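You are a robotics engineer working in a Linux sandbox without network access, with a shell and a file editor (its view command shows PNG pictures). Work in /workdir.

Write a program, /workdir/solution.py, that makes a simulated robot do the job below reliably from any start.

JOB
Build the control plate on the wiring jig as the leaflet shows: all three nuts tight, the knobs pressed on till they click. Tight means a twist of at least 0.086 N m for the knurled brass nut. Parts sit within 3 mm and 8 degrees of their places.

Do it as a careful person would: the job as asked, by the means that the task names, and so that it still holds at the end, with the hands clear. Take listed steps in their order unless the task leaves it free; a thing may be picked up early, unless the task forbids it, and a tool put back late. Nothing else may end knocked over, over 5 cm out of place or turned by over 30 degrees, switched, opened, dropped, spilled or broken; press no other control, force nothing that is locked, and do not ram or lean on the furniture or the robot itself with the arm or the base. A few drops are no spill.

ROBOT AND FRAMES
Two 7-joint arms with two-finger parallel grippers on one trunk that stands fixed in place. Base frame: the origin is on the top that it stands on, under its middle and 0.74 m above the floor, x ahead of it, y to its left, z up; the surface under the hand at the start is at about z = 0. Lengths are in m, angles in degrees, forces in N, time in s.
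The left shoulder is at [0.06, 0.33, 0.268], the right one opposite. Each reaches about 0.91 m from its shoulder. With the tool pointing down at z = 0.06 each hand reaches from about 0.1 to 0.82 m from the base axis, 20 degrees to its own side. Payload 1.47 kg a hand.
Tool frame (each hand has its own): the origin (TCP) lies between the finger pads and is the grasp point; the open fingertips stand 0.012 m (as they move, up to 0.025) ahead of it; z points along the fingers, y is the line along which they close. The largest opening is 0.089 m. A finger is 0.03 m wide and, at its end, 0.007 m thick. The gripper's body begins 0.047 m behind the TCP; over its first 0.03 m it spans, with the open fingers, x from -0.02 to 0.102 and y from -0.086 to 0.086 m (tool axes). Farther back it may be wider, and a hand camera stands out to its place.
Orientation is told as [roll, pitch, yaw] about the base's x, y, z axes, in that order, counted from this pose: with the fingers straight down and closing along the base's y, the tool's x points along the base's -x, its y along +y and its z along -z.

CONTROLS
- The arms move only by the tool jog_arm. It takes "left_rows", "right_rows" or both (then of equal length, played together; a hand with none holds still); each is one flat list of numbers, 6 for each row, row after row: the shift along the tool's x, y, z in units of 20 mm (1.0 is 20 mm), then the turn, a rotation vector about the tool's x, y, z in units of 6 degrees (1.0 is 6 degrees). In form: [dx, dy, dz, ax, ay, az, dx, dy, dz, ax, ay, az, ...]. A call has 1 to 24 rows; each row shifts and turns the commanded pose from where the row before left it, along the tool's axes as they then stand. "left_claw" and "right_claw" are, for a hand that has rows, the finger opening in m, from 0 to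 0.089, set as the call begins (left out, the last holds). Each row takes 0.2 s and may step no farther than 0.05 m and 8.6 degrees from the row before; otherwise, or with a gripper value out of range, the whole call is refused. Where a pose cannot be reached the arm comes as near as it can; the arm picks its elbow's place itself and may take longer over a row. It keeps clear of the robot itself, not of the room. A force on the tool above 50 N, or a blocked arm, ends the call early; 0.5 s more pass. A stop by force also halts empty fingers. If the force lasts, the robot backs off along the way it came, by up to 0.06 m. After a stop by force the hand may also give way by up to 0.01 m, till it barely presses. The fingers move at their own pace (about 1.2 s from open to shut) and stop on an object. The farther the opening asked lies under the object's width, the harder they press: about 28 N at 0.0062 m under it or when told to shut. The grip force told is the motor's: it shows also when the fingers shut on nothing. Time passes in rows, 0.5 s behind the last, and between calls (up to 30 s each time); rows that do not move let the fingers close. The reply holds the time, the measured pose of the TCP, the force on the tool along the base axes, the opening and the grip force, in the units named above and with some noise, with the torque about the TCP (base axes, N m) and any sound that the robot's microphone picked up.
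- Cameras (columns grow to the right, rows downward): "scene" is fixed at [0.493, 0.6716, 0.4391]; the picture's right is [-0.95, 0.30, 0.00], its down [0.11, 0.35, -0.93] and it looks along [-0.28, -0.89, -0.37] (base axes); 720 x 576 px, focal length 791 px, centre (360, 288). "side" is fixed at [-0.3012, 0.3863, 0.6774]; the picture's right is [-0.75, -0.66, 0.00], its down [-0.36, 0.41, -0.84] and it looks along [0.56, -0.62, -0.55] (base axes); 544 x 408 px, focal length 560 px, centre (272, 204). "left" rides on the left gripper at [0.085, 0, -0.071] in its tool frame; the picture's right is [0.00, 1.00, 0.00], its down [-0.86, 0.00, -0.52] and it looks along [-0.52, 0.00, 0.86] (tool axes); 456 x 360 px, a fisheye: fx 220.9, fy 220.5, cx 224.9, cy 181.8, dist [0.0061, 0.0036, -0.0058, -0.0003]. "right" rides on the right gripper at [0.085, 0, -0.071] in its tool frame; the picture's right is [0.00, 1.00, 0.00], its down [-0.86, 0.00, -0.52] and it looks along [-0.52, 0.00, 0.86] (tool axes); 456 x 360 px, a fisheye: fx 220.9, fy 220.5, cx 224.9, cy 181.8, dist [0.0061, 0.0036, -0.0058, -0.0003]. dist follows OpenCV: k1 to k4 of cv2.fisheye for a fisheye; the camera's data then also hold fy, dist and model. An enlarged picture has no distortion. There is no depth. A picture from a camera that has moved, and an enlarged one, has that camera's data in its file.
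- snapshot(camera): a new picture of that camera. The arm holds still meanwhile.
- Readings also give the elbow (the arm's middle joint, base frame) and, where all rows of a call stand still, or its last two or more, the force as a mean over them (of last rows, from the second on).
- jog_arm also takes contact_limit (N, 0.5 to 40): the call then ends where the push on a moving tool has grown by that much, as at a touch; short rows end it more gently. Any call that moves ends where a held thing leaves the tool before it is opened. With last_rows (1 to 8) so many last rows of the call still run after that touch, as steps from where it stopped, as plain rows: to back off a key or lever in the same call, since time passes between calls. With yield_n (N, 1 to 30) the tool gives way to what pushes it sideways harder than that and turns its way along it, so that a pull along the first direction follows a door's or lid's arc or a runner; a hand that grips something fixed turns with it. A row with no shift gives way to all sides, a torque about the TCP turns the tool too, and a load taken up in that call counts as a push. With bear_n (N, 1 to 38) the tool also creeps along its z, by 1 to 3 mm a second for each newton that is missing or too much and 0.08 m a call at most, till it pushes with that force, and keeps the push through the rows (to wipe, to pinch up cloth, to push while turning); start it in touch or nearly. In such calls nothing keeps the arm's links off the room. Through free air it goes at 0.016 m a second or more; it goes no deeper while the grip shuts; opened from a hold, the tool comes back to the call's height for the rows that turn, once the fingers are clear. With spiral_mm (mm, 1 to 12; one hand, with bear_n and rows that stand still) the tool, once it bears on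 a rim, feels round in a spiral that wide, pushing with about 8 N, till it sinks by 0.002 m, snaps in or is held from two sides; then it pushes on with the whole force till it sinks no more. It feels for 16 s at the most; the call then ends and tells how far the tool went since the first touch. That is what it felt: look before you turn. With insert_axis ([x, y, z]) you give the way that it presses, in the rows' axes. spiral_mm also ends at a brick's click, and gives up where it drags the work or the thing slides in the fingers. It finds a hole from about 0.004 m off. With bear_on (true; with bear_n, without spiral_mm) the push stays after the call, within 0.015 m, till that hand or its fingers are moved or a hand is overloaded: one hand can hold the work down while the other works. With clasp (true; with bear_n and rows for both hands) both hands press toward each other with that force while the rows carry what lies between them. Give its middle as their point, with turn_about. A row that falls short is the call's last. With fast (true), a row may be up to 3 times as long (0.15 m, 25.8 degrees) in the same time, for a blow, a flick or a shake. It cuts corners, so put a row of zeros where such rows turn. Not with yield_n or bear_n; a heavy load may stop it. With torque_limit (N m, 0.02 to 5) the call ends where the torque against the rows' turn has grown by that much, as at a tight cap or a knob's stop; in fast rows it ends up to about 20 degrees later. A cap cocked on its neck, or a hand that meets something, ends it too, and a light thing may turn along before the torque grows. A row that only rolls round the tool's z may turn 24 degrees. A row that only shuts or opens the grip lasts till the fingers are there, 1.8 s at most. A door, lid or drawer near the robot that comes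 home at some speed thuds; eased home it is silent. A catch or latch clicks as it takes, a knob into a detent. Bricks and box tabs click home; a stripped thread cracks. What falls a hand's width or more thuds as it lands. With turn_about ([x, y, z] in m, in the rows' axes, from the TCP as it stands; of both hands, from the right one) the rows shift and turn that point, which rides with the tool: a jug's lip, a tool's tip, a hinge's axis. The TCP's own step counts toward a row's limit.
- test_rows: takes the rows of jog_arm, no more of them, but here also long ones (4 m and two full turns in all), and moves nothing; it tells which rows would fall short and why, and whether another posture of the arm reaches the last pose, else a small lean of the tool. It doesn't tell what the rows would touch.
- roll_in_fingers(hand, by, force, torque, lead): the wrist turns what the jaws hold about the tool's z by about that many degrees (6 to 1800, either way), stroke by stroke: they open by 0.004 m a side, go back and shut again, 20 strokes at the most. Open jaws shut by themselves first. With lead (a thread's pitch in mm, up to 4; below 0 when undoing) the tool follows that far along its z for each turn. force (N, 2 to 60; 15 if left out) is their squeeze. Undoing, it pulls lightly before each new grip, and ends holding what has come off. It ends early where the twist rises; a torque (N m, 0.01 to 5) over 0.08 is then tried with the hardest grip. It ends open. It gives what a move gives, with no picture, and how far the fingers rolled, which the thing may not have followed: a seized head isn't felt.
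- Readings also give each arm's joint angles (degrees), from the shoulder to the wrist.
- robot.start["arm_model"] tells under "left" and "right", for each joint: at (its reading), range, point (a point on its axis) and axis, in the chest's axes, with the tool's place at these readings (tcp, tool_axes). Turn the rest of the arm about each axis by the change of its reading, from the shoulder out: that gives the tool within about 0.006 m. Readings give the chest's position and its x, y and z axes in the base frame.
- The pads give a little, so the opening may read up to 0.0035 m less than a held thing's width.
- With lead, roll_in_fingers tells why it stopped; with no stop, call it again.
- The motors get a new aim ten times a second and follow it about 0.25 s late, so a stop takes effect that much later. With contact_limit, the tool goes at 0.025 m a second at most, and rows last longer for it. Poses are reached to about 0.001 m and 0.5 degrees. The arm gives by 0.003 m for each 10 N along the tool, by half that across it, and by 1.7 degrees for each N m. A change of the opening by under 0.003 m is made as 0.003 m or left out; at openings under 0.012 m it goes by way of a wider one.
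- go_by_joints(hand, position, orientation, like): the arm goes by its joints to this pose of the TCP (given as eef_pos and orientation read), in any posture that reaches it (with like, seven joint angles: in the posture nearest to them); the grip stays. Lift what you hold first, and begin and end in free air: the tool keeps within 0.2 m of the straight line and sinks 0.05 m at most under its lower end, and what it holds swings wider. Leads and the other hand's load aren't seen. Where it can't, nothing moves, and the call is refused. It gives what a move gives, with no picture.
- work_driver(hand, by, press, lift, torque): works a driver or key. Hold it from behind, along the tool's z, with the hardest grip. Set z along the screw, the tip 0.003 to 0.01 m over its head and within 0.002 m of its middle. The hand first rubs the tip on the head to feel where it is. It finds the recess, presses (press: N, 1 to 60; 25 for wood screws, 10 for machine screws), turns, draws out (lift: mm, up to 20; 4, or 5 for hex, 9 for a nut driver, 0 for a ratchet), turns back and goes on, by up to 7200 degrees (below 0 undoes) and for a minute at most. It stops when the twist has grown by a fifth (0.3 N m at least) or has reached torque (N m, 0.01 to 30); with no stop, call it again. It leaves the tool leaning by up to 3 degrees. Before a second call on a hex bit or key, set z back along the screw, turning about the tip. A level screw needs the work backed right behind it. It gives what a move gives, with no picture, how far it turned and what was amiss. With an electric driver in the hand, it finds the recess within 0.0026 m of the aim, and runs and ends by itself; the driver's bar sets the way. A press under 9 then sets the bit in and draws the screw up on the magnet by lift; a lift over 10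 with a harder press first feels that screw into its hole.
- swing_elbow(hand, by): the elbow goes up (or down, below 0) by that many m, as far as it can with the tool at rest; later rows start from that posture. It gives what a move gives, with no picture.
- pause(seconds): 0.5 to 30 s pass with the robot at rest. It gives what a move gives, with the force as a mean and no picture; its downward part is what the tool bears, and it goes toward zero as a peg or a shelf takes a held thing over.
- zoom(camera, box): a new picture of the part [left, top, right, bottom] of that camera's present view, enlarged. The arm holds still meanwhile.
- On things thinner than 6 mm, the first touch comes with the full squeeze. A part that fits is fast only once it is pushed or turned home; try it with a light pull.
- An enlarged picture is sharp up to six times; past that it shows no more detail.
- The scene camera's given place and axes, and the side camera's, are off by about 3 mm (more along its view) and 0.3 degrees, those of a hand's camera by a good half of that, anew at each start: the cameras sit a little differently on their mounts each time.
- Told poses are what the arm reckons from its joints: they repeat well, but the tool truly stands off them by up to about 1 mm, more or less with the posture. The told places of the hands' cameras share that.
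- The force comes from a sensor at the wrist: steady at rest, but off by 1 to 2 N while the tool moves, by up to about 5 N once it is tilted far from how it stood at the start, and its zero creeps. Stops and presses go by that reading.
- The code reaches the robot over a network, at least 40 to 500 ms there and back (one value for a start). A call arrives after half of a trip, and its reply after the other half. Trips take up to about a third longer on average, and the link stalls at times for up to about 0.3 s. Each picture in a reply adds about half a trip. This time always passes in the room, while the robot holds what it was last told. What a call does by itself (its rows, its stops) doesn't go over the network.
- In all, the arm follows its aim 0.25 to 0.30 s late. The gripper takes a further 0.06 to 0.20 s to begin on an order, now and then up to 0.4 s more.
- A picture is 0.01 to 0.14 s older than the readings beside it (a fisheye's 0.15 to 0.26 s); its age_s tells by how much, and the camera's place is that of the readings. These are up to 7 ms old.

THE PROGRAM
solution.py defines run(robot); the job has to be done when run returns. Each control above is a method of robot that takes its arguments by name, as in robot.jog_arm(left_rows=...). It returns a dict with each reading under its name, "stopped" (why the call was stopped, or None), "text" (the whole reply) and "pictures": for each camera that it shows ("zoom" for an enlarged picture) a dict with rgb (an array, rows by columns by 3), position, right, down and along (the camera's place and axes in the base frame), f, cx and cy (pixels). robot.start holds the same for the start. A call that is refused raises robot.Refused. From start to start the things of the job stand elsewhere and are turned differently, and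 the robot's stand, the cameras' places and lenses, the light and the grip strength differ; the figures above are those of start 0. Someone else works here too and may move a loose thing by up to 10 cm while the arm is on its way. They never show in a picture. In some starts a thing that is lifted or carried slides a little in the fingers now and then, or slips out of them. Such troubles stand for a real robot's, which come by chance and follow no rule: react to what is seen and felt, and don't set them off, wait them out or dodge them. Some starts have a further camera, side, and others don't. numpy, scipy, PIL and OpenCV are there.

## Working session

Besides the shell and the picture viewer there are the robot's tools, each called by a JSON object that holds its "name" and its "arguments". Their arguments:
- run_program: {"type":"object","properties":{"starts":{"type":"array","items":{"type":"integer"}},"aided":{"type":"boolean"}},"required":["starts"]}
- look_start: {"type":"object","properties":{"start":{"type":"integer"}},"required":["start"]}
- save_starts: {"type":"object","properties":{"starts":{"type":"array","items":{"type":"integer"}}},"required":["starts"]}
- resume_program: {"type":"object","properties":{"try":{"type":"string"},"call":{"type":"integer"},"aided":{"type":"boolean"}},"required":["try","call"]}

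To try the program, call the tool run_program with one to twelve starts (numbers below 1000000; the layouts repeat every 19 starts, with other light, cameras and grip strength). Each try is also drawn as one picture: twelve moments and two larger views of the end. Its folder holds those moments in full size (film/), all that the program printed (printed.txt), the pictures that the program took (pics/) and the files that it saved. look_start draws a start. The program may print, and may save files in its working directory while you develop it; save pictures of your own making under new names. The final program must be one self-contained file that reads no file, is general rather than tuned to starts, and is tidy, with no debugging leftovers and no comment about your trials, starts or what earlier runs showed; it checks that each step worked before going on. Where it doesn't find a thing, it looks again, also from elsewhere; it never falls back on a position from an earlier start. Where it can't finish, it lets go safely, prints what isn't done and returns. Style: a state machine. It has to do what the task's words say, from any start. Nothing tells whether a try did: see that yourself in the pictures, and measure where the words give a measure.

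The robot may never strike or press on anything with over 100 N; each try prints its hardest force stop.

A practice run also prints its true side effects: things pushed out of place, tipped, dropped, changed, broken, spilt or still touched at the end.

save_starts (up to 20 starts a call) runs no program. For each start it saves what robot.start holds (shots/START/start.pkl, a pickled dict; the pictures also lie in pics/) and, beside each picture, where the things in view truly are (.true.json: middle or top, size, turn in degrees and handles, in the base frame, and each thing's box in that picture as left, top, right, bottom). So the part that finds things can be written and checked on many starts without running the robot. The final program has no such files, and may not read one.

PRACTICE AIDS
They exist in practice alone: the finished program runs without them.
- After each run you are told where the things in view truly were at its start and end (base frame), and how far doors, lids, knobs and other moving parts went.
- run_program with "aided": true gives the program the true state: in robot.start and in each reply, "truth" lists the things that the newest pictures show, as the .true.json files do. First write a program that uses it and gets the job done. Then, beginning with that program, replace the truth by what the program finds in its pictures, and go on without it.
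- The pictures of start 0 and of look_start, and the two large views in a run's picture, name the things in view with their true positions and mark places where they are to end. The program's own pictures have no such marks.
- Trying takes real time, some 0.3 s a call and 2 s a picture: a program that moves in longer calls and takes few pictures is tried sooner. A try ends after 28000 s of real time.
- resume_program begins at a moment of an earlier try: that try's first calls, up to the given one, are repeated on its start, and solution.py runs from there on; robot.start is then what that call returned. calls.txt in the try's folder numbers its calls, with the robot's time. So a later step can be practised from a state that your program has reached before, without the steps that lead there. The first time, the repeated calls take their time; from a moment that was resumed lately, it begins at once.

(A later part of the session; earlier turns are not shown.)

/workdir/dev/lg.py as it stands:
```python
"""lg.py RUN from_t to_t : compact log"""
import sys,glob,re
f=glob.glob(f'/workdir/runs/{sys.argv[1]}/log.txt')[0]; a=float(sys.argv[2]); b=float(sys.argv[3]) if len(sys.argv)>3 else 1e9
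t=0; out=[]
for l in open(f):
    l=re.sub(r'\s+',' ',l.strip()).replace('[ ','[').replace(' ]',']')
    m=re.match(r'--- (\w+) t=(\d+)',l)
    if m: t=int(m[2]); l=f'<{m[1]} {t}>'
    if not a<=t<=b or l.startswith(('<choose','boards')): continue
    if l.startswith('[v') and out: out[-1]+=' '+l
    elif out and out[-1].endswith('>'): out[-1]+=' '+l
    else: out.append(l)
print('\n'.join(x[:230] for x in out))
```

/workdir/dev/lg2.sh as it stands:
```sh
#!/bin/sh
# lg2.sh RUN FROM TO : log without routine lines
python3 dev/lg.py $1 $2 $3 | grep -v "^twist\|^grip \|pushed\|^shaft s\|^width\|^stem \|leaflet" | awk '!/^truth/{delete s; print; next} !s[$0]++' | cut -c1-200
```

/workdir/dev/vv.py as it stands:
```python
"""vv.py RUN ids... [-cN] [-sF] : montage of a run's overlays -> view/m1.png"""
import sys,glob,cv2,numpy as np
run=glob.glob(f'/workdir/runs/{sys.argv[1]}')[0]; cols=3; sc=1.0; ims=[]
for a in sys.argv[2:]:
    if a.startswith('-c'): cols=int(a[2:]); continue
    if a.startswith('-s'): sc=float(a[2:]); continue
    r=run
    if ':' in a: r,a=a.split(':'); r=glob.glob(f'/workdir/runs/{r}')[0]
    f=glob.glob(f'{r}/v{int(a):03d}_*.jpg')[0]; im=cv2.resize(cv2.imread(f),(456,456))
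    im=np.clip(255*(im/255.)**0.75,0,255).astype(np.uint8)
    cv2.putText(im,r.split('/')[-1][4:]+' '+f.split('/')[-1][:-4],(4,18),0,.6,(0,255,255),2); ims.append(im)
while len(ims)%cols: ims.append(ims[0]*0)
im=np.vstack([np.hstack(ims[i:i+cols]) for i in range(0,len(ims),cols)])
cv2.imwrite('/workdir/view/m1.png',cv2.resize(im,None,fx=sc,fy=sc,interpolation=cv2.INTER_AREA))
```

{"name": "run_program", "arguments": {"starts": [67,68,69,70,71,72,73,74,75,76,77,79]}}

```text
start 67: the program ran to its end; ended at 478 s after 296 calls; force stops 0; side effects: none; picture: runs/056_start67/film.png
truly, at the start (base frame, m): control pot middle [0.194, -0.091, 0.017], turned 27.0 degrees; control pot middle [0.323, 0.169, 0.017], turned -66.0 degrees; control pot middle [0.365, 0.1, 0.017], turned 73.0 degrees; control plate middle [0.41, -0.035, 0.015], turned -95.0 degrees; knurled brass nut middle [0.264, -0.273, 0.024], turned 91.0 degrees; black dome knob middle [0.45, -0.214, 0.009], turned -84.0 degrees; knurled brass nut middle [0.314, -0.271, 0.024], turned 91.0 degrees; black dome knob middle [0.248, 0.021, 0.009], turned -107.0 degrees; knurled brass nut middle [0.364, -0.27, 0.024], turned 91.0 degrees; black dome knob middle [0.418, -0.345, 0.009], turned -120.0 degrees; control plate leaflet middle [0.598, -0.019, 0.133], turned -86.0 degrees; plate rest middle [0.41, -0.035, 0.007], turned -95.0 degrees; knob board middle [0.315, -0.299, 0.013], turned -89.0 degrees; pole piece middle [0.394, 0.296, 0.021], turned -90.0 degrees; pole piece middle [0.362, 0.296, 0.021], turned -90.0 degrees; pole piece middle [0.33, 0.296, 0.021], turned -90.0 degrees
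truly, at the end (base frame, m): control pot middle [0.3, -0.07, 0.03], turned -91.0 degrees; control pot middle [0.3, -0.116, 0.03], turned -90.0 degrees; control pot middle [0.299, -0.025, 0.03], turned -91.0 degrees; control plate middle [0.305, -0.07, 0.028], turned -90.0 degrees; knurled brass nut middle [0.264, -0.273, 0.024], turned 91.0 degrees; black dome knob middle [0.45, -0.214, 0.009], turned -84.0 degrees; knurled brass nut middle [0.314, -0.271, 0.024], turned 91.0 degrees; black dome knob middle [0.248, 0.021, 0.009], turned -107.0 degrees; knurled brass nut middle [0.364, -0.27, 0.024], turned 91.0 degrees; black dome knob middle [0.418, -0.345, 0.009], turned -120.0 degrees; plate rest middle [0.45, -0.022, 0.007], turned -61.0 degrees; control plate leaflet middle [0.598, -0.019, 0.133], turned -86.0 degrees; pole piece middle [0.298, 0.296, 0.021], turned -90.0 degrees; pole piece middle [0.266, 0.296, 0.021], turned -90.0 degrees; pole piece middle [0.33, 0.296, 0.021], turned -90.0 degrees; pole piece middle [0.362, 0.296, 0.021], turned -90.0 degrees
Trouble in fit_plate: test drop
Not done: 3 nuts not tight; 3 knobs not clicked

start 68: the program ran to its end; ended at 495 s after 302 calls; force stops 0; side effects: none; picture: runs/056_start68/film.png
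truly, at the start (base frame, m): control pot middle [0.139, -0.075, 0.017], turned -179.0 degrees; control pot middle [0.255, 0.007, 0.017], turned 103.0 degrees; control pot middle [0.304, 0.178, 0.017], turned 70.0 degrees; control plate middle [0.355, -0.063, 0.015], turned -77.0 degrees; knurled brass nut middle [0.226, -0.271, 0.024], turned 90.0 degrees; black dome knob middle [0.295, -0.315, 0.023], turned 70.0 degrees; knurled brass nut middle [0.276, -0.271, 0.024], turned 90.0 degrees; black dome knob middle [0.372, 0.082, 0.009], turned 163.0 degrees; knurled brass nut middle [0.326, -0.271, 0.024], turned 90.0 degrees; black dome knob middle [0.334, -0.422, 0.009], turned 34.0 degrees; control plate leaflet middle [0.571, -0.058, 0.133], turned -92.0 degrees; knob board middle [0.275, -0.299, 0.013], turned -90.0 degrees; plate rest middle [0.355, -0.063, 0.007], turned -77.0 degrees; pole piece middle [0.344, 0.246, 0.021], turned -90.0 degrees; pole piece middle [0.312, 0.246, 0.021], turned -90.0 degrees; pole piece middle [0.28, 0.246, 0.021], turned -90.0 degrees
truly, at the end (base frame, m): control pot middle [0.25, -0.12, 0.03], turned -88.0 degrees; control pot middle [0.251, -0.075, 0.03], turned -90.0 degrees; control pot middle [0.249, -0.164, 0.03], turned -91.0 degrees; control plate middle [0.255, -0.12, 0.028], turned -90.0 degrees; knurled brass nut middle [0.226, -0.271, 0.024], turned 90.0 degrees; black dome knob middle [0.295, -0.315, 0.023], turned 70.0 degrees; knurled brass nut middle [0.276, -0.271, 0.024], turned 90.0 degrees; black dome knob middle [0.372, 0.082, 0.009], turned 163.0 degrees; knurled brass nut middle [0.326, -0.271, 0.024], turned 90.0 degrees; black dome knob middle [0.334, -0.422, 0.009], turned 34.0 degrees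; plate rest middle [0.355, -0.063, 0.007], turned -77.0 degrees; control plate leaflet middle [0.571, -0.058, 0.133], turned -92.0 degrees; pole piece middle [0.28, 0.246, 0.021], turned -90.0 degrees; pole piece middle [0.312, 0.246, 0.021], turned -90.0 degrees; pole piece middle [0.248, 0.246, 0.021], turned -90.0 degrees; pole piece middle [0.344, 0.246, 0.021], turned -90.0 degrees
Trouble in fit_plate: test drop
Not done: 3 nuts not tight; 3 knobs not clicked

start 69: the program ran to its end; ended at 684 s after 525 calls; force stops 0; side effects: none; picture: runs/056_start69/film.png
truly, at the start (base frame, m): control pot middle [0.325, 0.09, 0.017], turned 7.0 degrees; control pot middle [0.383, 0.102, 0.017], turned -142.0 degrees; control pot middle [0.125, -0.127, 0.017], turned -35.0 degrees; control plate middle [0.346, -0.091, 0.015], turned -92.0 degrees; knurled brass nut middle [0.265, -0.302, 0.024], turned 118.0 degrees; black dome knob middle [0.306, -0.069, 0.009], turned -67.0 degrees; knurled brass nut middle [0.309, -0.279, 0.024], turned 118.0 degrees; black dome knob middle [0.186, -0.331, 0.009], turned -110.0 degrees; knurled brass nut middle [0.353, -0.256, 0.024], turned 118.0 degrees; black dome knob middle [0.271, -0.245, 0.009], turned -172.0 degrees; control plate leaflet middle [0.542, -0.022, 0.133], turned -89.0 degrees; knob board middle [0.322, -0.304, 0.013], turned -62.0 degrees; plate rest middle [0.346, -0.091, 0.007], turned -92.0 degrees; pole piece middle [0.344, 0.296, 0.021], turned -90.0 degrees; pole piece middle [0.312, 0.296, 0.021], turned -90.0 degrees
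truly, at the end (base frame, m): control pot middle [0.25, -0.025, 0.03], turned -89.0 degrees; control pot middle [0.25, -0.115, 0.03], turned -90.0 degrees; control pot middle [0.25, -0.07, 0.03], turned -90.0 degrees; control plate middle [0.255, -0.069, 0.028], turned -90.0 degrees; knurled brass nut middle [0.265, -0.302, 0.024], turned 118.0 degrees; black dome knob middle [0.316, -0.066, 0.009], turned -67.0 degrees; knurled brass nut middle [0.309, -0.279, 0.024], turned 118.0 degrees; black dome knob middle [0.186, -0.331, 0.009], turned -110.0 degrees; knurled brass nut middle [0.353, -0.256, 0.024], turned 118.0 degrees; black dome knob middle [0.271, -0.245, 0.009], turned -172.0 degrees; plate rest middle [0.346, -0.091, 0.007], turned -92.0 degrees; control plate leaflet middle [0.542, -0.022, 0.133], turned -89.0 degrees; pole piece middle [0.28, 0.296, 0.021], turned -90.0 degrees; pole piece middle [0.312, 0.296, 0.021], turned -90.0 degrees; pole piece middle [0.248, 0.296, 0.021], turned -90.0 degrees; pole piece middle [0.344, 0.296, 0.021], turned -90.0 degrees
Trouble in fit_plate: test drop
Not done: 3 nuts not tight; 3 knobs not clicked

start 70: the program ran to its end; ended at 706 s after 537 calls; force stops 0; side effects: none; picture: runs/056_start70/film.png
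truly, at the start (base frame, m): control pot middle [0.262, -0.067, 0.017], turned 171.0 degrees; control pot middle [0.156, 0.061, 0.017], turned 49.0 degrees; control pot middle [0.086, 0.077, 0.017], turned 72.0 degrees; control plate middle [0.32, -0.07, 0.015], turned -90.0 degrees; knurled brass nut middle [0.257, -0.226, 0.024], turned 69.0 degrees; black dome knob middle [0.113, -0.164, 0.009], turned -136.0 degrees; knurled brass nut middle [0.303, -0.245, 0.024], turned 69.0 degrees; black dome knob middle [0.37, -0.082, 0.009], turned -3.0 degrees; knurled brass nut middle [0.35, -0.263, 0.024], turned 69.0 degrees; black dome knob middle [0.253, -0.131, 0.009], turned 122.0 degrees; control plate leaflet middle [0.521, -0.08, 0.133], turned -88.0 degrees; knob board middle [0.293, -0.271, 0.013], turned -111.0 degrees; plate rest middle [0.32, -0.07, 0.007], turned -90.0 degrees
truly, at the end (base frame, m): control pot middle [0.201, -0.115, 0.03], turned -87.0 degrees; control pot middle [0.199, -0.07, 0.03], turned -89.0 degrees; control pot middle [0.197, -0.025, 0.03], turned -91.0 degrees; control plate middle [0.204, -0.069, 0.028], turned -87.0 degrees; knurled brass nut middle [0.257, -0.226, 0.024], turned 69.0 degrees; black dome knob middle [0.113, -0.164, 0.009], turned -136.0 degrees; knurled brass nut middle [0.303, -0.245, 0.024], turned 69.0 degrees; black dome knob middle [0.37, -0.082, 0.009], turned -3.0 degrees; knurled brass nut middle [0.35, -0.263, 0.024], turned 69.0 degrees; black dome knob middle [0.252, -0.13, 0.009], turned 126.0 degrees; plate rest middle [0.328, -0.067, 0.007], turned -83.0 degrees; control plate leaflet middle [0.521, -0.08, 0.133], turned -88.0 degrees; knob board middle [0.293, -0.271, 0.013], turned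 -111.0 degrees; pole piece middle [0.294, 0.296, 0.021], turned -90.0 degrees; pole piece middle [0.262, 0.296, 0.021], turned -90.0 degrees; pole piece middle [0.23, 0.296, 0.021], turned -90.0 degrees
Trouble in fit_plate: test drop
Trouble in fit_plate: the left arm was stopped: stopped in row 4 (left hand): the held thing left the tool; the commanded pose is now the measured one
Trouble in fit_plate: the left arm was stopped: stopped in row 2 (left hand): the held thing left the tool; the commanded pose is now the measured one
Not done: 3 nuts not tight; 3 knobs not clicked

start 71: the program ran to its end; ended at 494 s after 412 calls; force stops 0; side effects: none; picture: runs/056_start71/film.png
truly, at the start (base frame, m): control pot middle [0.392, 0.105, 0.017], turned -90.0 degrees; control pot middle [0.229, -0.143, 0.017], turned 153.0 degrees; control pot middle [0.241, 0.186, 0.017], turned 141.0 degrees; control plate middle [0.418, -0.083, 0.015], turned -88.0 degrees; knurled brass nut middle [0.23, -0.295, 0.024], turned 94.0 degrees; black dome knob middle [0.499, -0.182, 0.009], turned 41.0 degrees; knurled brass nut middle [0.279, -0.292, 0.024], turned 94.0 degrees; black dome knob middle [0.493, -0.089, 0.009], turned 3.0 degrees; knurled brass nut middle [0.329, -0.288, 0.024], turned 94.0 degrees; black dome knob middle [0.45, -0.315, 0.009], turned 112.0 degrees; control plate leaflet middle [0.628, -0.061, 0.133], turned -89.0 degrees; plate rest middle [0.418, -0.083, 0.007], turned -88.0 degrees; knob board middle [0.281, -0.319, 0.013], turned -86.0 degrees; pole piece middle [0.394, 0.296, 0.021], turned -90.0 degrees; pole piece middle [0.362, 0.296, 0.021], turned -90.0 degrees; pole piece middle [0.33, 0.296, 0.021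], turned -90.0 degrees
truly, at the end (base frame, m): control pot middle [0.299, -0.026, 0.03], turned -90.0 degrees; control pot middle [0.3, -0.071, 0.03], turned -90.0 degrees; control pot middle [0.299, -0.115, 0.03], turned -90.0 degrees; control plate middle [0.305, -0.071, 0.028], turned -90.0 degrees; knurled brass nut middle [0.23, -0.295, 0.024], turned 94.0 degrees; black dome knob middle [0.499, -0.182, 0.009], turned 41.0 degrees; knurled brass nut middle [0.279, -0.292, 0.024], turned 94.0 degrees; black dome knob middle [0.493, -0.089, 0.009], turned 3.0 degrees; knurled brass nut middle [0.329, -0.288, 0.024], turned 94.0 degrees; black dome knob middle [0.45, -0.315, 0.009], turned 112.0 degrees; plate rest middle [0.422, -0.083, 0.007], turned -91.0 degrees; pole piece middle [0.298, 0.296, 0.021], turned -90.0 degrees; pole piece middle [0.266, 0.296, 0.021], turned -90.0 degrees; pole piece middle [0.33, 0.296, 0.021], turned -90.0 degrees; control plate leaflet middle [0.628, -0.061, 0.133], turned -89.0 degrees; pole piece middle [0.362, 0.296, 0.021], turned -90.0 degrees
Trouble in fit_plate: test drop
Not done: 3 nuts not tight; 3 knobs not clicked

start 72: the program ran to its end; ended at 1028 s after 622 calls; force stops 0; side effects: none; picture: runs/056_start72/film.png
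truly, at the start (base frame, m): control pot middle [0.316, 0.084, 0.017], turned -82.0 degrees; control pot middle [0.092, 0.018, 0.017], turned 70.0 degrees; control pot middle [0.33, 0.175, 0.017], turned 27.0 degrees; control plate middle [0.381, -0.039, 0.015], turned -82.0 degrees; knurled brass nut middle [0.217, -0.306, 0.024], turned 94.0 degrees; black dome knob middle [0.378, -0.039, 0.026], turned 160.0 degrees; knurled brass nut middle [0.267, -0.303, 0.024], turned 94.0 degrees; black dome knob middle [0.124, -0.217, 0.009], turned 147.0 degrees; knurled brass nut middle [0.317, -0.3, 0.024], turned 94.0 degrees; black dome knob middle [0.407, -0.269, 0.009], turned -127.0 degrees; control plate leaflet middle [0.541, -0.038, 0.133], turned -89.0 degrees; plate rest middle [0.381, -0.039, 0.007], turned -82.0 degrees; knob board middle [0.269, -0.331, 0.013], turned -86.0 degrees; pole piece middle [0.344, 0.246, 0.021], turned -90.0 degrees; pole piece middle [0.312, 0.246, 0.021], turned -90.0 degrees; pole piece middle [0.28, 0.246, 0.021], turned -90.0 degrees
truly, at the end (base frame, m): control pot middle [0.25, -0.121, 0.03], turned -90.0 degrees; control pot middle [0.25, -0.166, 0.03], turned -89.0 degrees; control pot middle [0.25, -0.075, 0.03], turned -94.0 degrees; control plate middle [0.255, -0.121, 0.028], turned -90.0 degrees; knurled brass nut middle [0.217, -0.306, 0.024], turned 94.0 degrees; black dome knob middle [0.359, 0.12, 0.009], turned -155.0 degrees; knurled brass nut middle [0.267, -0.303, 0.024], turned 94.0 degrees; black dome knob middle [0.124, -0.217, 0.009], turned 147.0 degrees; knurled brass nut middle [0.317, -0.3, 0.024], turned 94.0 degrees; black dome knob middle [0.407, -0.269, 0.009], turned -127.0 degrees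; plate rest middle [0.395, -0.032, 0.007], turned -66.0 degrees; control plate leaflet middle [0.541, -0.038, 0.133], turned -89.0 degrees; pole piece middle [0.28, 0.246, 0.021], turned -90.0 degrees; pole piece middle [0.312, 0.246, 0.021], turned -90.0 degrees; pole piece middle [0.248, 0.246, 0.021], turned -90.0 degrees; pole piece middle [0.344, 0.246, 0.021], turned -90.0 degrees
Trouble in set_down: the left arm was stopped: stopped in row 16 (left hand): the held thing left the tool; the commanded pose is now the measured one
Trouble in approach: the pot is not at [185.  53.  12.]
Trouble in fit_plate: test drop
Not done: 3 nuts not tight; 3 knobs not clicked

start 73: the program ran to its end; ended at 464 s after 356 calls; force stops 0; side effects: none; picture: runs/056_start73/film.png
truly, at the start (base frame, m): control pot middle [0.247, -0.045, 0.017], turned 133.0 degrees; control pot middle [0.25, 0.14, 0.017], turned -149.0 degrees; control pot middle [0.468, 0.052, 0.017], turned 97.0 degrees; control plate middle [0.397, -0.038, 0.015], turned -94.0 degrees; knurled brass nut middle [0.336, -0.25, 0.024], turned 62.0 degrees; black dome knob middle [0.33, -0.184, 0.009], turned -59.0 degrees; knurled brass nut middle [0.38, -0.273, 0.024], turned 62.0 degrees; black dome knob middle [0.35, -0.405, 0.009], turned -28.0 degrees; knurled brass nut middle [0.424, -0.296, 0.024], turned 62.0 degrees; black dome knob middle [0.274, -0.181, 0.009], turned 86.0 degrees; control plate leaflet middle [0.619, -0.07, 0.133], turned -90.0 degrees; plate rest middle [0.397, -0.037, 0.007], turned -94.0 degrees; knob board middle [0.367, -0.298, 0.013], turned -118.0 degrees; pole piece middle [0.394, 0.296, 0.021], turned -90.0 degrees; pole piece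 middle [0.362, 0.296, 0.021], turned -90.0 degrees; pole piece middle [0.33, 0.296, 0.021], turned -90.0 degrees
truly, at the end (base frame, m): control pot middle [0.3, -0.07, 0.03], turned -91.0 degrees; control pot middle [0.3, -0.115, 0.03], turned -90.0 degrees; control pot middle [0.3, -0.025, 0.03], turned -92.0 degrees; control plate middle [0.305, -0.07, 0.028], turned -91.0 degrees; knurled brass nut middle [0.336, -0.25, 0.024], turned 62.0 degrees; black dome knob middle [0.33, -0.184, 0.009], turned -59.0 degrees; knurled brass nut middle [0.38, -0.273, 0.024], turned 62.0 degrees; black dome knob middle [0.35, -0.405, 0.009], turned -28.0 degrees; knurled brass nut middle [0.424, -0.296, 0.024], turned 62.0 degrees; black dome knob middle [0.274, -0.181, 0.009], turned 86.0 degrees; plate rest middle [0.397, -0.037, 0.007], turned -94.0 degrees; control plate leaflet middle [0.619, -0.07, 0.133], turned -90.0 degrees; pole piece middle [0.298, 0.296, 0.021], turned -90.0 degrees; pole piece middle [0.266, 0.296, 0.021], turned -90.0 degrees; pole piece middle [0.33, 0.296, 0.021], turned -90.0 degrees; pole piece middle [0.362, 0.296, 0.021], turned -90.0 degrees
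Trouble in fit_plate: test drop
Not done: 3 nuts not tight; 3 knobs not clicked

start 74: the program ran to its end; ended at 705 s after 534 calls; force stops 0; side effects: none; picture: runs/056_start74/film.png
truly, at the start (base frame, m): control pot middle [0.213, -0.063, 0.017], turned -68.0 degrees; control pot middle [0.403, 0.226, 0.017], turned 134.0 degrees; control pot middle [0.226, -0.114, 0.017], turned -1.0 degrees; control plate middle [0.429, -0.049, 0.015], turned -88.0 degrees; knurled brass nut middle [0.367, -0.208, 0.024], turned 83.0 degrees; black dome knob middle [0.437, -0.269, 0.023], turned -95.0 degrees; knurled brass nut middle [0.416, -0.214, 0.024], turned 83.0 degrees; black dome knob middle [0.496, -0.064, 0.009], turned -135.0 degrees; knurled brass nut middle [0.466, -0.22, 0.024], turned 83.0 degrees; black dome knob middle [0.164, -0.119, 0.009], turned 29.0 degrees; plate rest middle [0.429, -0.049, 0.007], turned -88.0 degrees; control plate leaflet middle [0.619, -0.07, 0.133], turned -90.0 degrees; knob board middle [0.413, -0.242, 0.013], turned -97.0 degrees; pole piece middle [0.394, 0.296, 0.021], turned -90.0 degrees; pole piece middle [0.362, 0.296, 0.021], turned -90.0 degrees; pole piece middle [0.33, 0.296, 0.021], turned -90.0 degrees
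truly, at the end (base frame, m): control pot middle [0.3, -0.025, 0.03], turned -90.0 degrees; control pot middle [0.3, -0.115, 0.03], turned -90.0 degrees; control pot middle [0.3, -0.071, 0.03], turned -90.0 degrees; control plate middle [0.304, -0.07, 0.028], turned -90.0 degrees; knurled brass nut middle [0.367, -0.208, 0.024], turned 83.0 degrees; black dome knob middle [0.437, -0.269, 0.023], turned -95.0 degrees; knurled brass nut middle [0.416, -0.214, 0.024], turned 83.0 degrees; black dome knob middle [0.496, -0.064, 0.009], turned -135.0 degrees; knurled brass nut middle [0.466, -0.22, 0.024], turned 83.0 degrees; black dome knob middle [0.164, -0.119, 0.009], turned 29.0 degrees; plate rest middle [0.429, -0.049, 0.007], turned -88.0 degrees; knob board middle [0.413, -0.242, 0.013], turned -97.0 degrees; control plate leaflet middle [0.619, -0.07, 0.133], turned -90.0 degrees; pole piece middle [0.298, 0.296, 0.021], turned -90.0 degrees; pole piece middle [0.266, 0.296, 0.021], turned -90.0 degrees; pole piece middle [0.33, 0.296, 0.021], turned -90.0 degrees
Trouble in fit_plate: test drop
Not done: 3 nuts not tight; 3 knobs not clicked

start 75: the program ran to its end; ended at 740 s after 499 calls; force stops 0; side effects: none; picture: runs/056_start75/film.png
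truly, at the start (base frame, m): control pot middle [0.318, 0.058, 0.017], turned -112.0 degrees; control pot middle [0.267, 0.19, 0.017], turned -52.0 degrees; control pot middle [0.445, 0.164, 0.017], turned 84.0 degrees; control plate middle [0.385, -0.06, 0.015], turned -86.0 degrees; knurled brass nut middle [0.168, -0.239, 0.024], turned 93.0 degrees; black dome knob middle [0.288, -0.308, 0.023], turned 55.0 degrees; knurled brass nut middle [0.218, -0.236, 0.024], turned 93.0 degrees; black dome knob middle [0.432, -0.23, 0.009], turned -106.0 degrees; knurled brass nut middle [0.268, -0.234, 0.024], turned 93.0 degrees; black dome knob middle [0.498, 0.002, 0.009], turned 111.0 degrees; control plate leaflet middle [0.619, -0.07, 0.133], turned -90.0 degrees; plate rest middle [0.385, -0.06, 0.007], turned -86.0 degrees; knob board middle [0.22, -0.264, 0.013], turned -87.0 degrees; pole piece middle [0.394, 0.296, 0.021], turned -90.0 degrees; pole piece middle [0.362, 0.296, 0.021], turned -90.0 degrees; pole piece middle [0.33, 0.296, 0.021], turned -90.0 degrees
truly, at the end (base frame, m): control pot middle [0.3, -0.07, 0.03], turned -89.0 degrees; control pot middle [0.299, -0.025, 0.03], turned -90.0 degrees; control pot middle [0.299, -0.115, 0.03], turned -91.0 degrees; control plate middle [0.305, -0.071, 0.028], turned -90.0 degrees; knurled brass nut middle [0.168, -0.239, 0.024], turned 93.0 degrees; black dome knob middle [0.288, -0.308, 0.023], turned 55.0 degrees; knurled brass nut middle [0.218, -0.236, 0.024], turned 93.0 degrees; black dome knob middle [0.432, -0.23, 0.009], turned -106.0 degrees; knurled brass nut middle [0.268, -0.234, 0.024], turned 93.0 degrees; black dome knob middle [0.498, 0.002, 0.009], turned 111.0 degrees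; plate rest middle [0.385, -0.06, 0.007], turned -86.0 degrees; knob board middle [0.22, -0.264, 0.013], turned -87.0 degrees; control plate leaflet middle [0.619, -0.07, 0.133], turned -90.0 degrees; pole piece middle [0.298, 0.296, 0.021], turned -90.0 degrees; pole piece middle [0.266, 0.296, 0.021], turned -90.0 degrees; pole piece middle [0.33, 0.296, 0.021], turned -90.0 degrees
Trouble in fit_plate: test drop
Not done: 3 nuts not tight; 3 knobs not clicked

start 76: the program ran to its end; ended at 680 s after 494 calls; force stops 0; side effects: none; picture: runs/056_start76/film.png
truly, at the start (base frame, m): control pot middle [0.162, -0.144, 0.017], turned 150.0 degrees; control pot middle [0.438, 0.035, 0.017], turned 178.0 degrees; control pot middle [0.362, 0.151, 0.017], turned 81.0 degrees; control plate middle [0.387, -0.115, 0.015], turned -85.0 degrees; knurled brass nut middle [0.18, -0.25, 0.024], turned 91.0 degrees; black dome knob middle [0.416, -0.124, 0.009], turned -134.0 degrees; knurled brass nut middle [0.229, -0.249, 0.024], turned 91.0 degrees; black dome knob middle [0.46, -0.348, 0.009], turned -23.0 degrees; knurled brass nut middle [0.279, -0.249, 0.024], turned 91.0 degrees; black dome knob middle [0.18, -0.089, 0.009], turned 29.0 degrees; plate rest middle [0.387, -0.115, 0.007], turned -85.0 degrees; control plate leaflet middle [0.603, -0.174, 0.133], turned -88.0 degrees; knob board middle [0.23, -0.277, 0.013], turned -89.0 degrees
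truly, at the end (base frame, m): control pot middle [0.301, -0.024, 0.03], turned -90.0 degrees; control pot middle [0.301, -0.069, 0.03], turned -89.0 degrees; control pot middle [0.301, -0.115, 0.03], turned -89.0 degrees; control plate middle [0.305, -0.069, 0.028], turned 90.0 degrees; knurled brass nut middle [0.18, -0.25, 0.024], turned 91.0 degrees; black dome knob middle [0.416, -0.124, 0.009], turned -134.0 degrees; knurled brass nut middle [0.229, -0.249, 0.024], turned 91.0 degrees; black dome knob middle [0.46, -0.348, 0.009], turned -23.0 degrees; knurled brass nut middle [0.279, -0.249, 0.024], turned 91.0 degrees; black dome knob middle [0.18, -0.089, 0.009], turned 29.0 degrees; plate rest middle [0.387, -0.115, 0.007], turned -85.0 degrees; pole piece middle [0.298, 0.296, 0.021], turned -90.0 degrees; pole piece middle [0.266, 0.296, 0.021], turned -90.0 degrees; pole piece middle [0.33, 0.296, 0.021], turned -90.0 degrees; knob board middle [0.23, -0.277, 0.013], turned -89.0 degrees; pole piece middle [0.362, 0.296, 0.021], turned -90.0 degrees
Trouble in fit_plate: test drop
Trouble in take: the fingers do not hold the plate: they are 24.1 mm apart
Not done: 3 nuts not tight; 3 knobs not clicked

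start 77: the program ran to its end; ended at 581 s after 467 calls; force stops 0; side effects: none; picture: runs/056_start77/film.png
truly, at the start (base frame, m): control pot middle [0.378, 0.194, 0.017], turned 52.0 degrees; control pot middle [0.274, 0.169, 0.017], turned 87.0 degrees; control pot middle [0.104, 0.114, 0.017], turned -168.0 degrees; control plate middle [0.4, -0.094, 0.015], turned -82.0 degrees; knurled brass nut middle [0.178, -0.247, 0.024], turned 87.0 degrees; black dome knob middle [0.227, -0.285, 0.023], turned -147.0 degrees; knurled brass nut middle [0.228, -0.25, 0.024], turned 87.0 degrees; black dome knob middle [0.428, 0.036, 0.009], turned 29.0 degrees; knurled brass nut middle [0.278, -0.252, 0.024], turned 87.0 degrees; black dome knob middle [0.246, -0.135, 0.009], turned 102.0 degrees; control plate leaflet middle [0.61, -0.045, 0.133], turned -94.0 degrees; plate rest middle [0.4, -0.093, 0.007], turned -82.0 degrees; pole piece middle [0.394, 0.296, 0.021], turned -90.0 degrees; pole piece middle [0.362, 0.296, 0.021], turned -90.0 degrees; knob board middle [0.226, -0.278, 0.013], turned -93.0 degrees; pole piece middle [0.33, 0.296, 0.021], turned -90.0 degrees
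truly, at the end (base frame, m): control pot middle [0.299, -0.115, 0.03], turned -87.0 degrees; control pot middle [0.3, -0.07, 0.03], turned -90.0 degrees; control pot middle [0.3, -0.025, 0.03], turned -87.0 degrees; control plate middle [0.304, -0.07, 0.028], turned -90.0 degrees; knurled brass nut middle [0.178, -0.247, 0.024], turned 87.0 degrees; black dome knob middle [0.227, -0.285, 0.023], turned -147.0 degrees; knurled brass nut middle [0.228, -0.25, 0.024], turned 87.0 degrees; black dome knob middle [0.428, 0.036, 0.009], turned 29.0 degrees; knurled brass nut middle [0.278, -0.252, 0.024], turned 87.0 degrees; black dome knob middle [0.246, -0.135, 0.009], turned 102.0 degrees; plate rest middle [0.4, -0.093, 0.007], turned -82.0 degrees; control plate leaflet middle [0.61, -0.045, 0.133], turned -94.0 degrees; pole piece middle [0.298, 0.296, 0.021], turned -90.0 degrees; pole piece middle [0.266, 0.296, 0.021], turned -90.0 degrees; pole piece middle [0.33, 0.296, 0.021], turned -90.0 degrees; knob board middle [0.226, -0.278, 0.013], turned -93.0 degrees
Trouble in fit_pot: the left arm was stopped: stopped in row 24 (left hand): the held thing left the tool; the commanded pose is now the measured one
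Trouble in fit_plate: test drop
Not done: 3 nuts not tight; 3 knobs not clicked

start 79: the program ran to its end; ended at 1293 s after 925 calls; force stops 0; side effects: none; picture: runs/056_start79/film.png
truly, at the start (base frame, m): control pot middle [0.285, 0.051, 0.017], turned 150.0 degrees; control pot middle [0.294, 0.17, 0.017], turned 45.0 degrees; control pot middle [0.386, 0.171, 0.017], turned -154.0 degrees; control plate middle [0.41, -0.025, 0.015], turned -67.0 degrees; knurled brass nut middle [0.296, -0.284, 0.024], turned 92.0 degrees; black dome knob middle [0.183, -0.271, 0.009], turned 71.0 degrees; knurled brass nut middle [0.346, -0.283, 0.024], turned 92.0 degrees; black dome knob middle [0.376, 0.064, 0.009], turned 150.0 degrees; knurled brass nut middle [0.396, -0.282, 0.024], turned 92.0 degrees; black dome knob middle [0.37, -0.042, 0.009], turned -160.0 degrees; control plate leaflet middle [0.596, -0.051, 0.133], turned -95.0 degrees; plate rest middle [0.41, -0.024, 0.007], turned -67.0 degrees; knob board middle [0.347, -0.311, 0.013], turned -88.0 degrees; pole piece middle [0.394, 0.296, 0.021], turned -90.0 degrees; pole piece middle [0.362, 0.296, 0.021], turned -90.0 degrees; pole piece middle [0.33, 0.296, 0.021], turned -90.0 degrees
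truly, at the end (base frame, m): control pot middle [0.3, -0.069, 0.03], turned -87.0 degrees; control pot middle [0.301, -0.024, 0.03], turned -88.0 degrees; control pot middle [0.3, -0.114, 0.03], turned -89.0 degrees; control plate middle [0.306, -0.069, 0.028], turned -90.0 degrees; knurled brass nut middle [0.296, -0.284, 0.024], turned 92.0 degrees; black dome knob middle [0.183, -0.271, 0.009], turned 71.0 degrees; knurled brass nut middle [0.346, -0.283, 0.024], turned 92.0 degrees; black dome knob middle [0.376, 0.064, 0.009], turned 150.0 degrees; knurled brass nut middle [0.396, -0.282, 0.024], turned 92.0 degrees; black dome knob middle [0.37, -0.042, 0.009], turned -160.0 degrees; plate rest middle [0.411, -0.024, 0.007], turned -67.0 degrees; control plate leaflet middle [0.596, -0.051, 0.133], turned -95.0 degrees; pole piece middle [0.298, 0.296, 0.021], turned -90.0 degrees; pole piece middle [0.266, 0.296, 0.021], turned -90.0 degrees; pole piece middle [0.33, 0.296, 0.021], turned -90.0 degrees; pole piece middle [0.362, 0.296, 0.021], turned -90.0 degrees
Trouble in fit_pot: the left arm was stopped: stopped in row 21 (left hand): the held thing left the tool; the commanded pose is now the measured one
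Trouble in approach: the pot is not at [180. -79.   7.]
Trouble in fit_plate: test drop
Trouble in take: the fingers do not hold the plate: they are 14.3 mm apart
Trouble in approach: the plate is not at [316. -86.  34.]
Trouble in drag: the fingertips missed the plate
Not done: 3 nuts not tight; 3 knobs not clicked
```

```bash
cd /workdir; for r in 67 76; do echo == $r; sh dev/lg2.sh 056_start$r 0 2000 | sed -n '/DROP/,$p' | grep -v "seated? pot\|^nut \|^knob \|^boards\|posture" | cut -c1-170; done
```

```text
== 67
<fit_plate 309> DROP ('plate', 0) at [345. -57.8 84.] row 6/10
TROUBLE in fit_plate: test drop
<recover 316> seated? plate 0 off [-3.5 -0.8 0.] lean 0.0 yaw 5.0 s0.14 [v015]
<take_stock 393> rest [450.3 -23. 14.1] 30 s0.88
plate [(array([380.3, -62.3, 14.1]), 2, 0.89)]
plate upright 0 [380.3 -62.3 1.1] yaw 2 floor 0 s0.89
<approach 416> grasp left plate [381.5 -90.2 26.1] yaw 92 tilt 0 open 44.0 cost 1.3 slide None
look plate lean 0 to 0 [381.7 -61.7 1.3] moved [1.4 0.5 0.1] yaw 2 floor 0 s0.86 [v022]
grasp left plate [381.7 -61.7 26.1] yaw 92 tilt 0 open 44.0 cost 0.0 slide None
look plate lean 0 to 0 [381.4 -61.9 1.4] moved [-0.3 -0.2 0.1] yaw 1 floor 0 s0.86 [v023]
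grasp left plate [381.4 -61.9 26.1] yaw 91 tilt 0 open 44.0 cost 0.0 slide None
<take 428> at grasp off [0.6 -0.2 -1.7]
<fit_plate 444> held [-0.5 0.2 25.2] moved [0.2 0.2 -0.] lean 0.2 yaw 0.3 s0.90 [v024]
lowered to 40.4 touch False off [-0.5 0.]
lowered to 27.1 touch True off [0.3 -0.8]
seated? plate 0 off [-0.5 -0.4 0.1] lean 0.6 yaw 0.3 s0.83 [v025]
<retire 474>
== 76
<fit_plate 324> DROP ('plate', 0) at [346. -83.4 84.] row 4/8
TROUBLE in fit_plate: test drop
<recover 330> seated? plate 0 off [-3.5 0.8 0.] lean 0.2 yaw 3.1 s0.26 [v017]
<take_stock 389> rest [388.1 -115.5 14.1] 6 s0.92
plate [(array([340. , -98.5, 14.1]), 3, 0.94)]
plate upright 0 [340. -98.5 23.1] yaw 3 floor 22 s0.94
<approach 389> grasp left plate [342.1 -142.5 48.1] yaw 93 tilt 0 open 44.0 cost 5.2 slide None
look plate lean 0 to 0 [338.4 -98.2 23.] moved [-1.7 0.3 -0.2] yaw 3 floor 22 s0.77 [v021]
grasp left plate [340.5 -142.1 48.1] yaw 93 tilt 0 open 44.0 cost 5.1 slide None
<take 410> at grasp off [-0.2 -0.4 -1.7]
<set_down 420> set down at [418.7 100.5 -0.4] lean 0 touch True
<approach 481> grasp left plate [418.6 100.5 26.1] yaw 120 tilt 0 open 44.0 cost 0.0 slide None
look plate lean 0 to 0 [419.6 100. 1.] moved [1. -0.5 -0.1] yaw 30 floor 0 s0.81 [v027]
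grasp left plate [419.6 100. 26.1] yaw 120 tilt 0 open 44.0 cost 0.0 slide None
<take 487> at grasp off [-0.1 -0.9 -1.8]
TROUBLE in take: the fingers do not hold the plate: they are 24.1 mm apart
<recover 496> seated? plate 0 off [0.3 -4.7 0.] lean 0.0 yaw -6.2 s0.16 [v028]
<take_stock 558> rest [388. -115.8 14.1] 5 s0.92
plate [(array([494.1, 142. , 14.1]), 30, 0.82)]
plate upright 0 [494.1 142. 1.1] yaw 30 floor 0 s0.82
<approach 597> grasp left plate [508.3 117.8 26.1] yaw 300 tilt 0 open 44.0 cost 2.4 slide None
look plate lean 1 to 115 [499.5 142.1 0.2] moved [5.3 0.1 -1.] yaw 30 floor 0 s0.80 [v036]
grasp left plate [513.5 117.9 26.1] yaw 300 tilt 0 open 43.999976404825794 cost 2.0 slide None
<take 608> at grasp off [0.7 0. -1.6]
<fit_plate 625> held [29.1 -0.6 25.2] moved [0.6 -0.6 -1.] lean 0.3 yaw -179.9 s0.79 [v037]
lowered to 39.4 touch False off [-0.6 0.9]
lowered to 27.0 touch True off [0.4 -0.3]
seated? plate 0 off [1.1 0.6 -0.] lean 0.2 yaw 0.5 s0.85 [v038]
seated? plate 0 off [0.3 0.5 -0.] lean 0.1 yaw 0.0 s0.85 [v039]
<retire 677>
```

```bash
cd /workdir; for r in 79; do echo == $r; sh dev/lg2.sh 056_start$r 0 2000 | sed -n '/DROP/,$p' | grep -v "seated? pot\|^nut \|^knob \|^boards\|posture" | cut -c1-170; done
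```

```text
== 79
<fit_plate 581> DROP ('plate', 0) at [306.1 -69.7 84.] row 9/10
TROUBLE in fit_plate: test drop
<recover 587> seated? plate 0 off [-0.4 -2.8 -0.] lean 0.2 yaw 0.2 s0.29 [v029]
<take_stock 648> rest [412.1 -23.9 14.1] 23 s0.89
plate [(array([328.4, -87.5, 14.1]), 2, 0.69), (array([323.7, -87.9, 40.]), 0, 0.73), (array([325.7, -86.1, 11.]), 0, 0.79)]
plate upright 0 [325.7 -86.1 27.8] yaw -0 floor 27 s0.79
pot lying 138 [298.8 -111.2 33.1] yaw 178 floor 13 s0.51
<approach 648> grasp left plate [325.7 -146.1 52.8] yaw 90 tilt 0 open 44.0 cost 2.6 slide None
look plate lean 43 to -0 [319.8 -86.3 33.5] moved [-6. -0.1 5.7] yaw 1 floor 22 s0.72 [v033]
grasp left plate [319.9 -142.3 48.5] yaw 90 tilt 0 open 34.70548615960594 cost 6.1 slide None
<take 661> at grasp off [0.3 -0.2 -1.7]
TROUBLE in take: the fingers do not hold the plate: they are 14.3 mm apart
<take_stock 734> rest [412. -23.7 14.1] 23 s0.90
plate [(array([285.6, -72.7, 14.1]), 0, 0.65), (array([285.7, -69.8, 40.]), 0, 0.69), (array([322.4, -87.8, 11.]), 0, 0.8)]
plate upright 0 [322.4 -87.8 23.1] yaw -0 floor 22 s0.80
pot upright 0 [302. -115.8 29.] yaw 179 floor 22 s0.55
pot lying 117 [304.7 -69. 34.4] yaw -71 floor 22 s0.49
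pot upright 0 [303.7 -23.2 29.] yaw -177 floor 22 s0.60
<approach 734> grasp left plate [322.2 -147.8 48.1] yaw 90 tilt 0 open 44.0 cost 5.8 slide None
look plate lean 47 to -1 [315.6 -86. 34.4] moved [-6.8 1.9 11.2] yaw -0 floor 22 s0.68 [v037]
grasp left plate [315.6 -86. 73.1] yaw 29 tilt 0.0 open 10.0 cost 6.6 slide [7.1 -7.1 0.]
look plate lean 29 to 4 [316.1 -78.2 48.8] moved [0.5 7.8 14.4] yaw -4 floor 22 s0.51 [v038]
TROUBLE in approach: the plate is not at [316. -86. 34.]
<take_stock 826> rest [412.2 -23.9 14.1] 23 s0.90
plate [(array([285. , -72.6, 14.1]), 0, 0.65), (array([322.5, -88.3, 40.]), -3, 0.67), (array([318.3, -86. , 11.]), 0, 0.78)]
plate upright 0 [318.3 -86. 47.6] yaw 0 floor 46 s0.78
pot upright 0 [305.2 -69.5 20.] yaw -0 floor 13 s0.74
<approach 826> grasp left plate [318.3 -86. 72.6] yaw 90 tilt 0 open 44.0 cost 0.2 slide None
look plate lean 48 to -1 [315.9 -87.2 36.3] moved [-2.4 -1.2 -11.4] yaw -1 floor 22 s0.70 [v042]
grasp left plate [315.9 -87.2 75.] yaw 179 tilt 0.0 open 10.0 cost 5.5 slide [3.8 -9.2 0.]
look plate lean 51 to -1 [315.9 -87.8 35.1] moved [0.1 -0.6 -1.1] yaw -1 floor 22 s0.77 [v043]
grasp left plate [315.9 -87.8 74.4] yaw 179 tilt 0.0 open 10.0 cost 5.5 slide [0. -10. 0.]
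<drag 850> TROUBLE in drag: the fingertips missed the plate
<take_stock 921> rest [412.3 -23.9 14.1] 23 s0.90
plate [(array([333.5, -88.7, 14.1]), 0, 0.88)]
plate upright 0 [333.5 -88.7 23.1] yaw 0 floor 22 s0.88
pot upright 0 [303.9 -68.2 29.] yaw 179 floor 22 s0.37
<approach 921> grasp left plate [333.7 -144.7 48.1] yaw 90 tilt 0 open 44.0 cost 5.6 slide None
look plate lean 11 to 1 [332. -88.6 25.9] moved [-1.4 0.1 2.7] yaw 1 floor 22 s0.77 [v047]
grasp left plate [333.1 -144.6 48.1] yaw 91 tilt 0 open 43.39340676376333 cost 5.3 slide None
<take 940> at grasp off [-0.2 -0. -2.3]
<set_down 957> set down at [178.9 -79.7 7.] lean 11 touch True
<approach 966> grasp left pot [303.9 -68.2 60.9] yaw 15 tilt 0 open 19.0 cost 0.4 slide None
look pot lean 2 to -26 [305.3 -69.7 20.] moved [1.4 -1.5 -9.] yaw 175 floor 13 s0.72 [v048]
grasp left pot [305.6 -69.8 52.3] yaw 15 tilt 0 open 19.0 cost 0.2 slide None
<take 973> at grasp off [0.3 0. 1.6]
<fit_pot 992> held [1. 0.4 41.3] moved [0.3 0. -0.1] lean 6.8 yaw -177.5 s0.82 [v049]
<set_down 994> set down at [360.3 159.3 -0.2] lean 6 touch True
<approach 1007> grasp left pot [359.7 159.8 38.9] yaw 135 tilt 0 open 19.0 cost 0.1 slide None
look pot lean 0 to 0 [362.7 159.8 7.] moved [3. 0. -0.] yaw -48 floor 0 s0.87 [v050]
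grasp left pot [362.7 159.8 38.9] yaw 135 tilt 0 open 19.0 cost 0.0 slide None
<take 1010> at grasp off [0.1 0.4 0.4]
<fit_pot 1026> held [-2.4 0.2 39.1] moved [-2.7 0.2 -0.] lean 1.1 yaw 178.6 s0.79 [v051]
<set_down 1033> set down at [359. 160. -0.] lean 2 touch True
<approach 1047> grasp left pot [359.2 159.9 38.9] yaw 165 tilt 0 open 19.0 cost 0.2 slide None
look pot lean 0 to 0 [362. 159. 7.] moved [2.8 -0.8 -0.] yaw -34 floor 0 s0.77 [v052]
grasp left pot [362. 159. 38.9] yaw 195 tilt 0 open 19.0 cost 0.5 slide None
look pot lean 0 to 0 [362.2 159. 7.] moved [0.2 -0. 0.] yaw -34 floor 0 s0.76 [v053]
grasp left pot [362.2 159. 38.9] yaw 195 tilt 0 open 19.0 cost 0.4 slide None
<take 1055> at grasp off [0.9 -0.3 0.3]
<fit_pot 1070> held [-2.8 -0.4 39.2] moved [-2.1 -0.4 -0.] lean 0.8 yaw -179.3 s0.77 [v054]
lowered to 21.3 touch True off [-0.3 -0.1]
spiral to 12.7 off [-2.8 2.2] stopped in row 3 (left hand): it sank and bears again, or is held from two sides; the commanded pose is now the measured one
<approach 1193> grasp left plate [177.1 -76.1 26.1] yaw 120 tilt 0 open 44.0 cost 0.3 slide None
look plate lean 0 to 0 [183.3 -76.7 1.1] moved [4.2 2.8 -0.] yaw 31 floor 0 s0.89 [v063]
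grasp left plate [181.3 -73.3 26.1] yaw 121 tilt 0 open 44.0 cost 0.2 slide None
<take 1198> at grasp off [-0.2 -0.2 -2.]
<fit_plate 1208> held [2.1 -0.7 24.8] moved [-1.6 -0.7 -0.] lean 0.2 yaw 0.2 s0.71 [v064]
lowered to 39.7 touch False off [-0.6 0.2]
lowered to 35.8 touch True off [0.5 0.]
spiral to 26.6 off [-2.6 1.3] None
seated? plate 0 off [-1.8 1. 0.] lean 0.2 yaw -2.5 s0.84 [v065]
seated? plate 0 off [1. 1.5 0.] lean 0.2 yaw 0.2 s0.87 [v066]
seated? plate 0 off [0.9 1.3 0.] lean 0.2 yaw 0.2 s0.87 [v067]
<retire 1290>
```

```bash
cd /workdir; grep -v "^      \[v" runs/056_start79/log.txt | sed -n '/set_down t=957/,/choose t=1193/p' | cut -c1-170 | grep -v "^grasp\|^width"; grep "^jig" runs/056_start79/log.txt; python3 dev/vv.py 056_start79 50 51 53 54 55 56 -c3 -s0.9
```

```text
--- set_down t=957 [-16  12  44]
set down at [178.9 -79.7   7. ] lean 11 touch True
--- choose t=966 [-18  10  37]
--- approach t=966 [-18  10  37]
look pot lean 2 to -26 [305.3 -69.7  20. ] moved [ 1.4 -1.5 -9. ] yaw 175 floor 13 s0.72
--- take t=973 [-16   4  43]
at grasp off [0.3 0.  1.6]
--- fit_pot t=992 [-14   6  37]
held [ 1.   0.4 41.3] moved [ 0.3  0.  -0.1] lean 6.8 yaw -177.5 s0.82
--- set_down t=994 [-15   5  42]
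set down at [360.3 159.3  -0.2] lean 6 touch True
--- choose t=1007 [-26  -4  31]
--- approach t=1007 [-26  -4  31]
look pot lean 0 to 0 [362.7 159.8   7. ] moved [ 3.  0. -0.] yaw -48 floor 0 s0.87
--- take t=1010 [-26  -7  35]
at grasp off [0.1 0.4 0.4]
--- fit_pot t=1026 [-26  -2  28]
held [-2.4  0.2 39.1] moved [-2.7  0.2 -0. ] lean 1.1 yaw 178.6 s0.79
--- set_down t=1033 [-8  3 42]
set down at [359. 160.  -0.] lean 2 touch True
--- choose t=1047 [-19  -2  30]
--- approach t=1047 [-19  -2  30]
look pot lean 0 to 0 [362. 159.   7.] moved [ 2.8 -0.8 -0. ] yaw -34 floor 0 s0.77
look pot lean 0 to 0 [362.2 159.    7. ] moved [ 0.2 -0.   0. ] yaw -34 floor 0 s0.76
--- take t=1055 [-12  -3  35]
at grasp off [ 0.9 -0.3  0.3]
--- fit_pot t=1070 [-12  -1  29]
held [-2.8 -0.4 39.2] moved [-2.1 -0.4 -0. ] lean 0.8 yaw -179.3 s0.77
  lowered to 21.3 touch True off [-0.3 -0.1]
  spiral to 12.7 off [-2.8  2.2] stopped in row 3 (left hand): it sank and bears again, or is held from two sides; the commanded pose is now the measured one
seated? pot 0 off [-2.6  1.3 -0. ] lean 0.1 yaw -0.1 s0.78
seated? pot 0 off [ 0.8  1.  -0.1] lean 0.4 yaw 0.2 s0.83
--- choose t=1118 [ 5 -1 44]
--- straighten t=1118 [ 5 -1 44]
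seated? pot -1 off [-2.6  0.7 -0.1] lean 0.2 yaw 0.2 s0.86
seated? pot -1 off [ 0.9  0.5 -0.1] lean 0.2 yaw -0.3 s0.83
seated? pot 1 off [-2.6  0.9 -0.1] lean 0.1 yaw 0.5 s0.86
seated? pot 1 off [ 0.7  0.  -0. ] lean 0.4 yaw -0.8 s0.84
seated? pot 0 off [ 0.8  1.2 -0.1] lean 0.0 yaw 0.2 s0.84
seated? pot 0 off [ 0.4  1.2 -0.1] lean 0.0 yaw 0.7 s0.84
--- choose t=1193 [ 5 -2 44]
jig [306.1 -69.7  22. ] -179.9 s0.93 [0.89, 0.93, 0.87, 0.88, 0.91, 0.87] [-0.1 -0.4 -2.1] [ 0.1 -0.1 -0.1]
```

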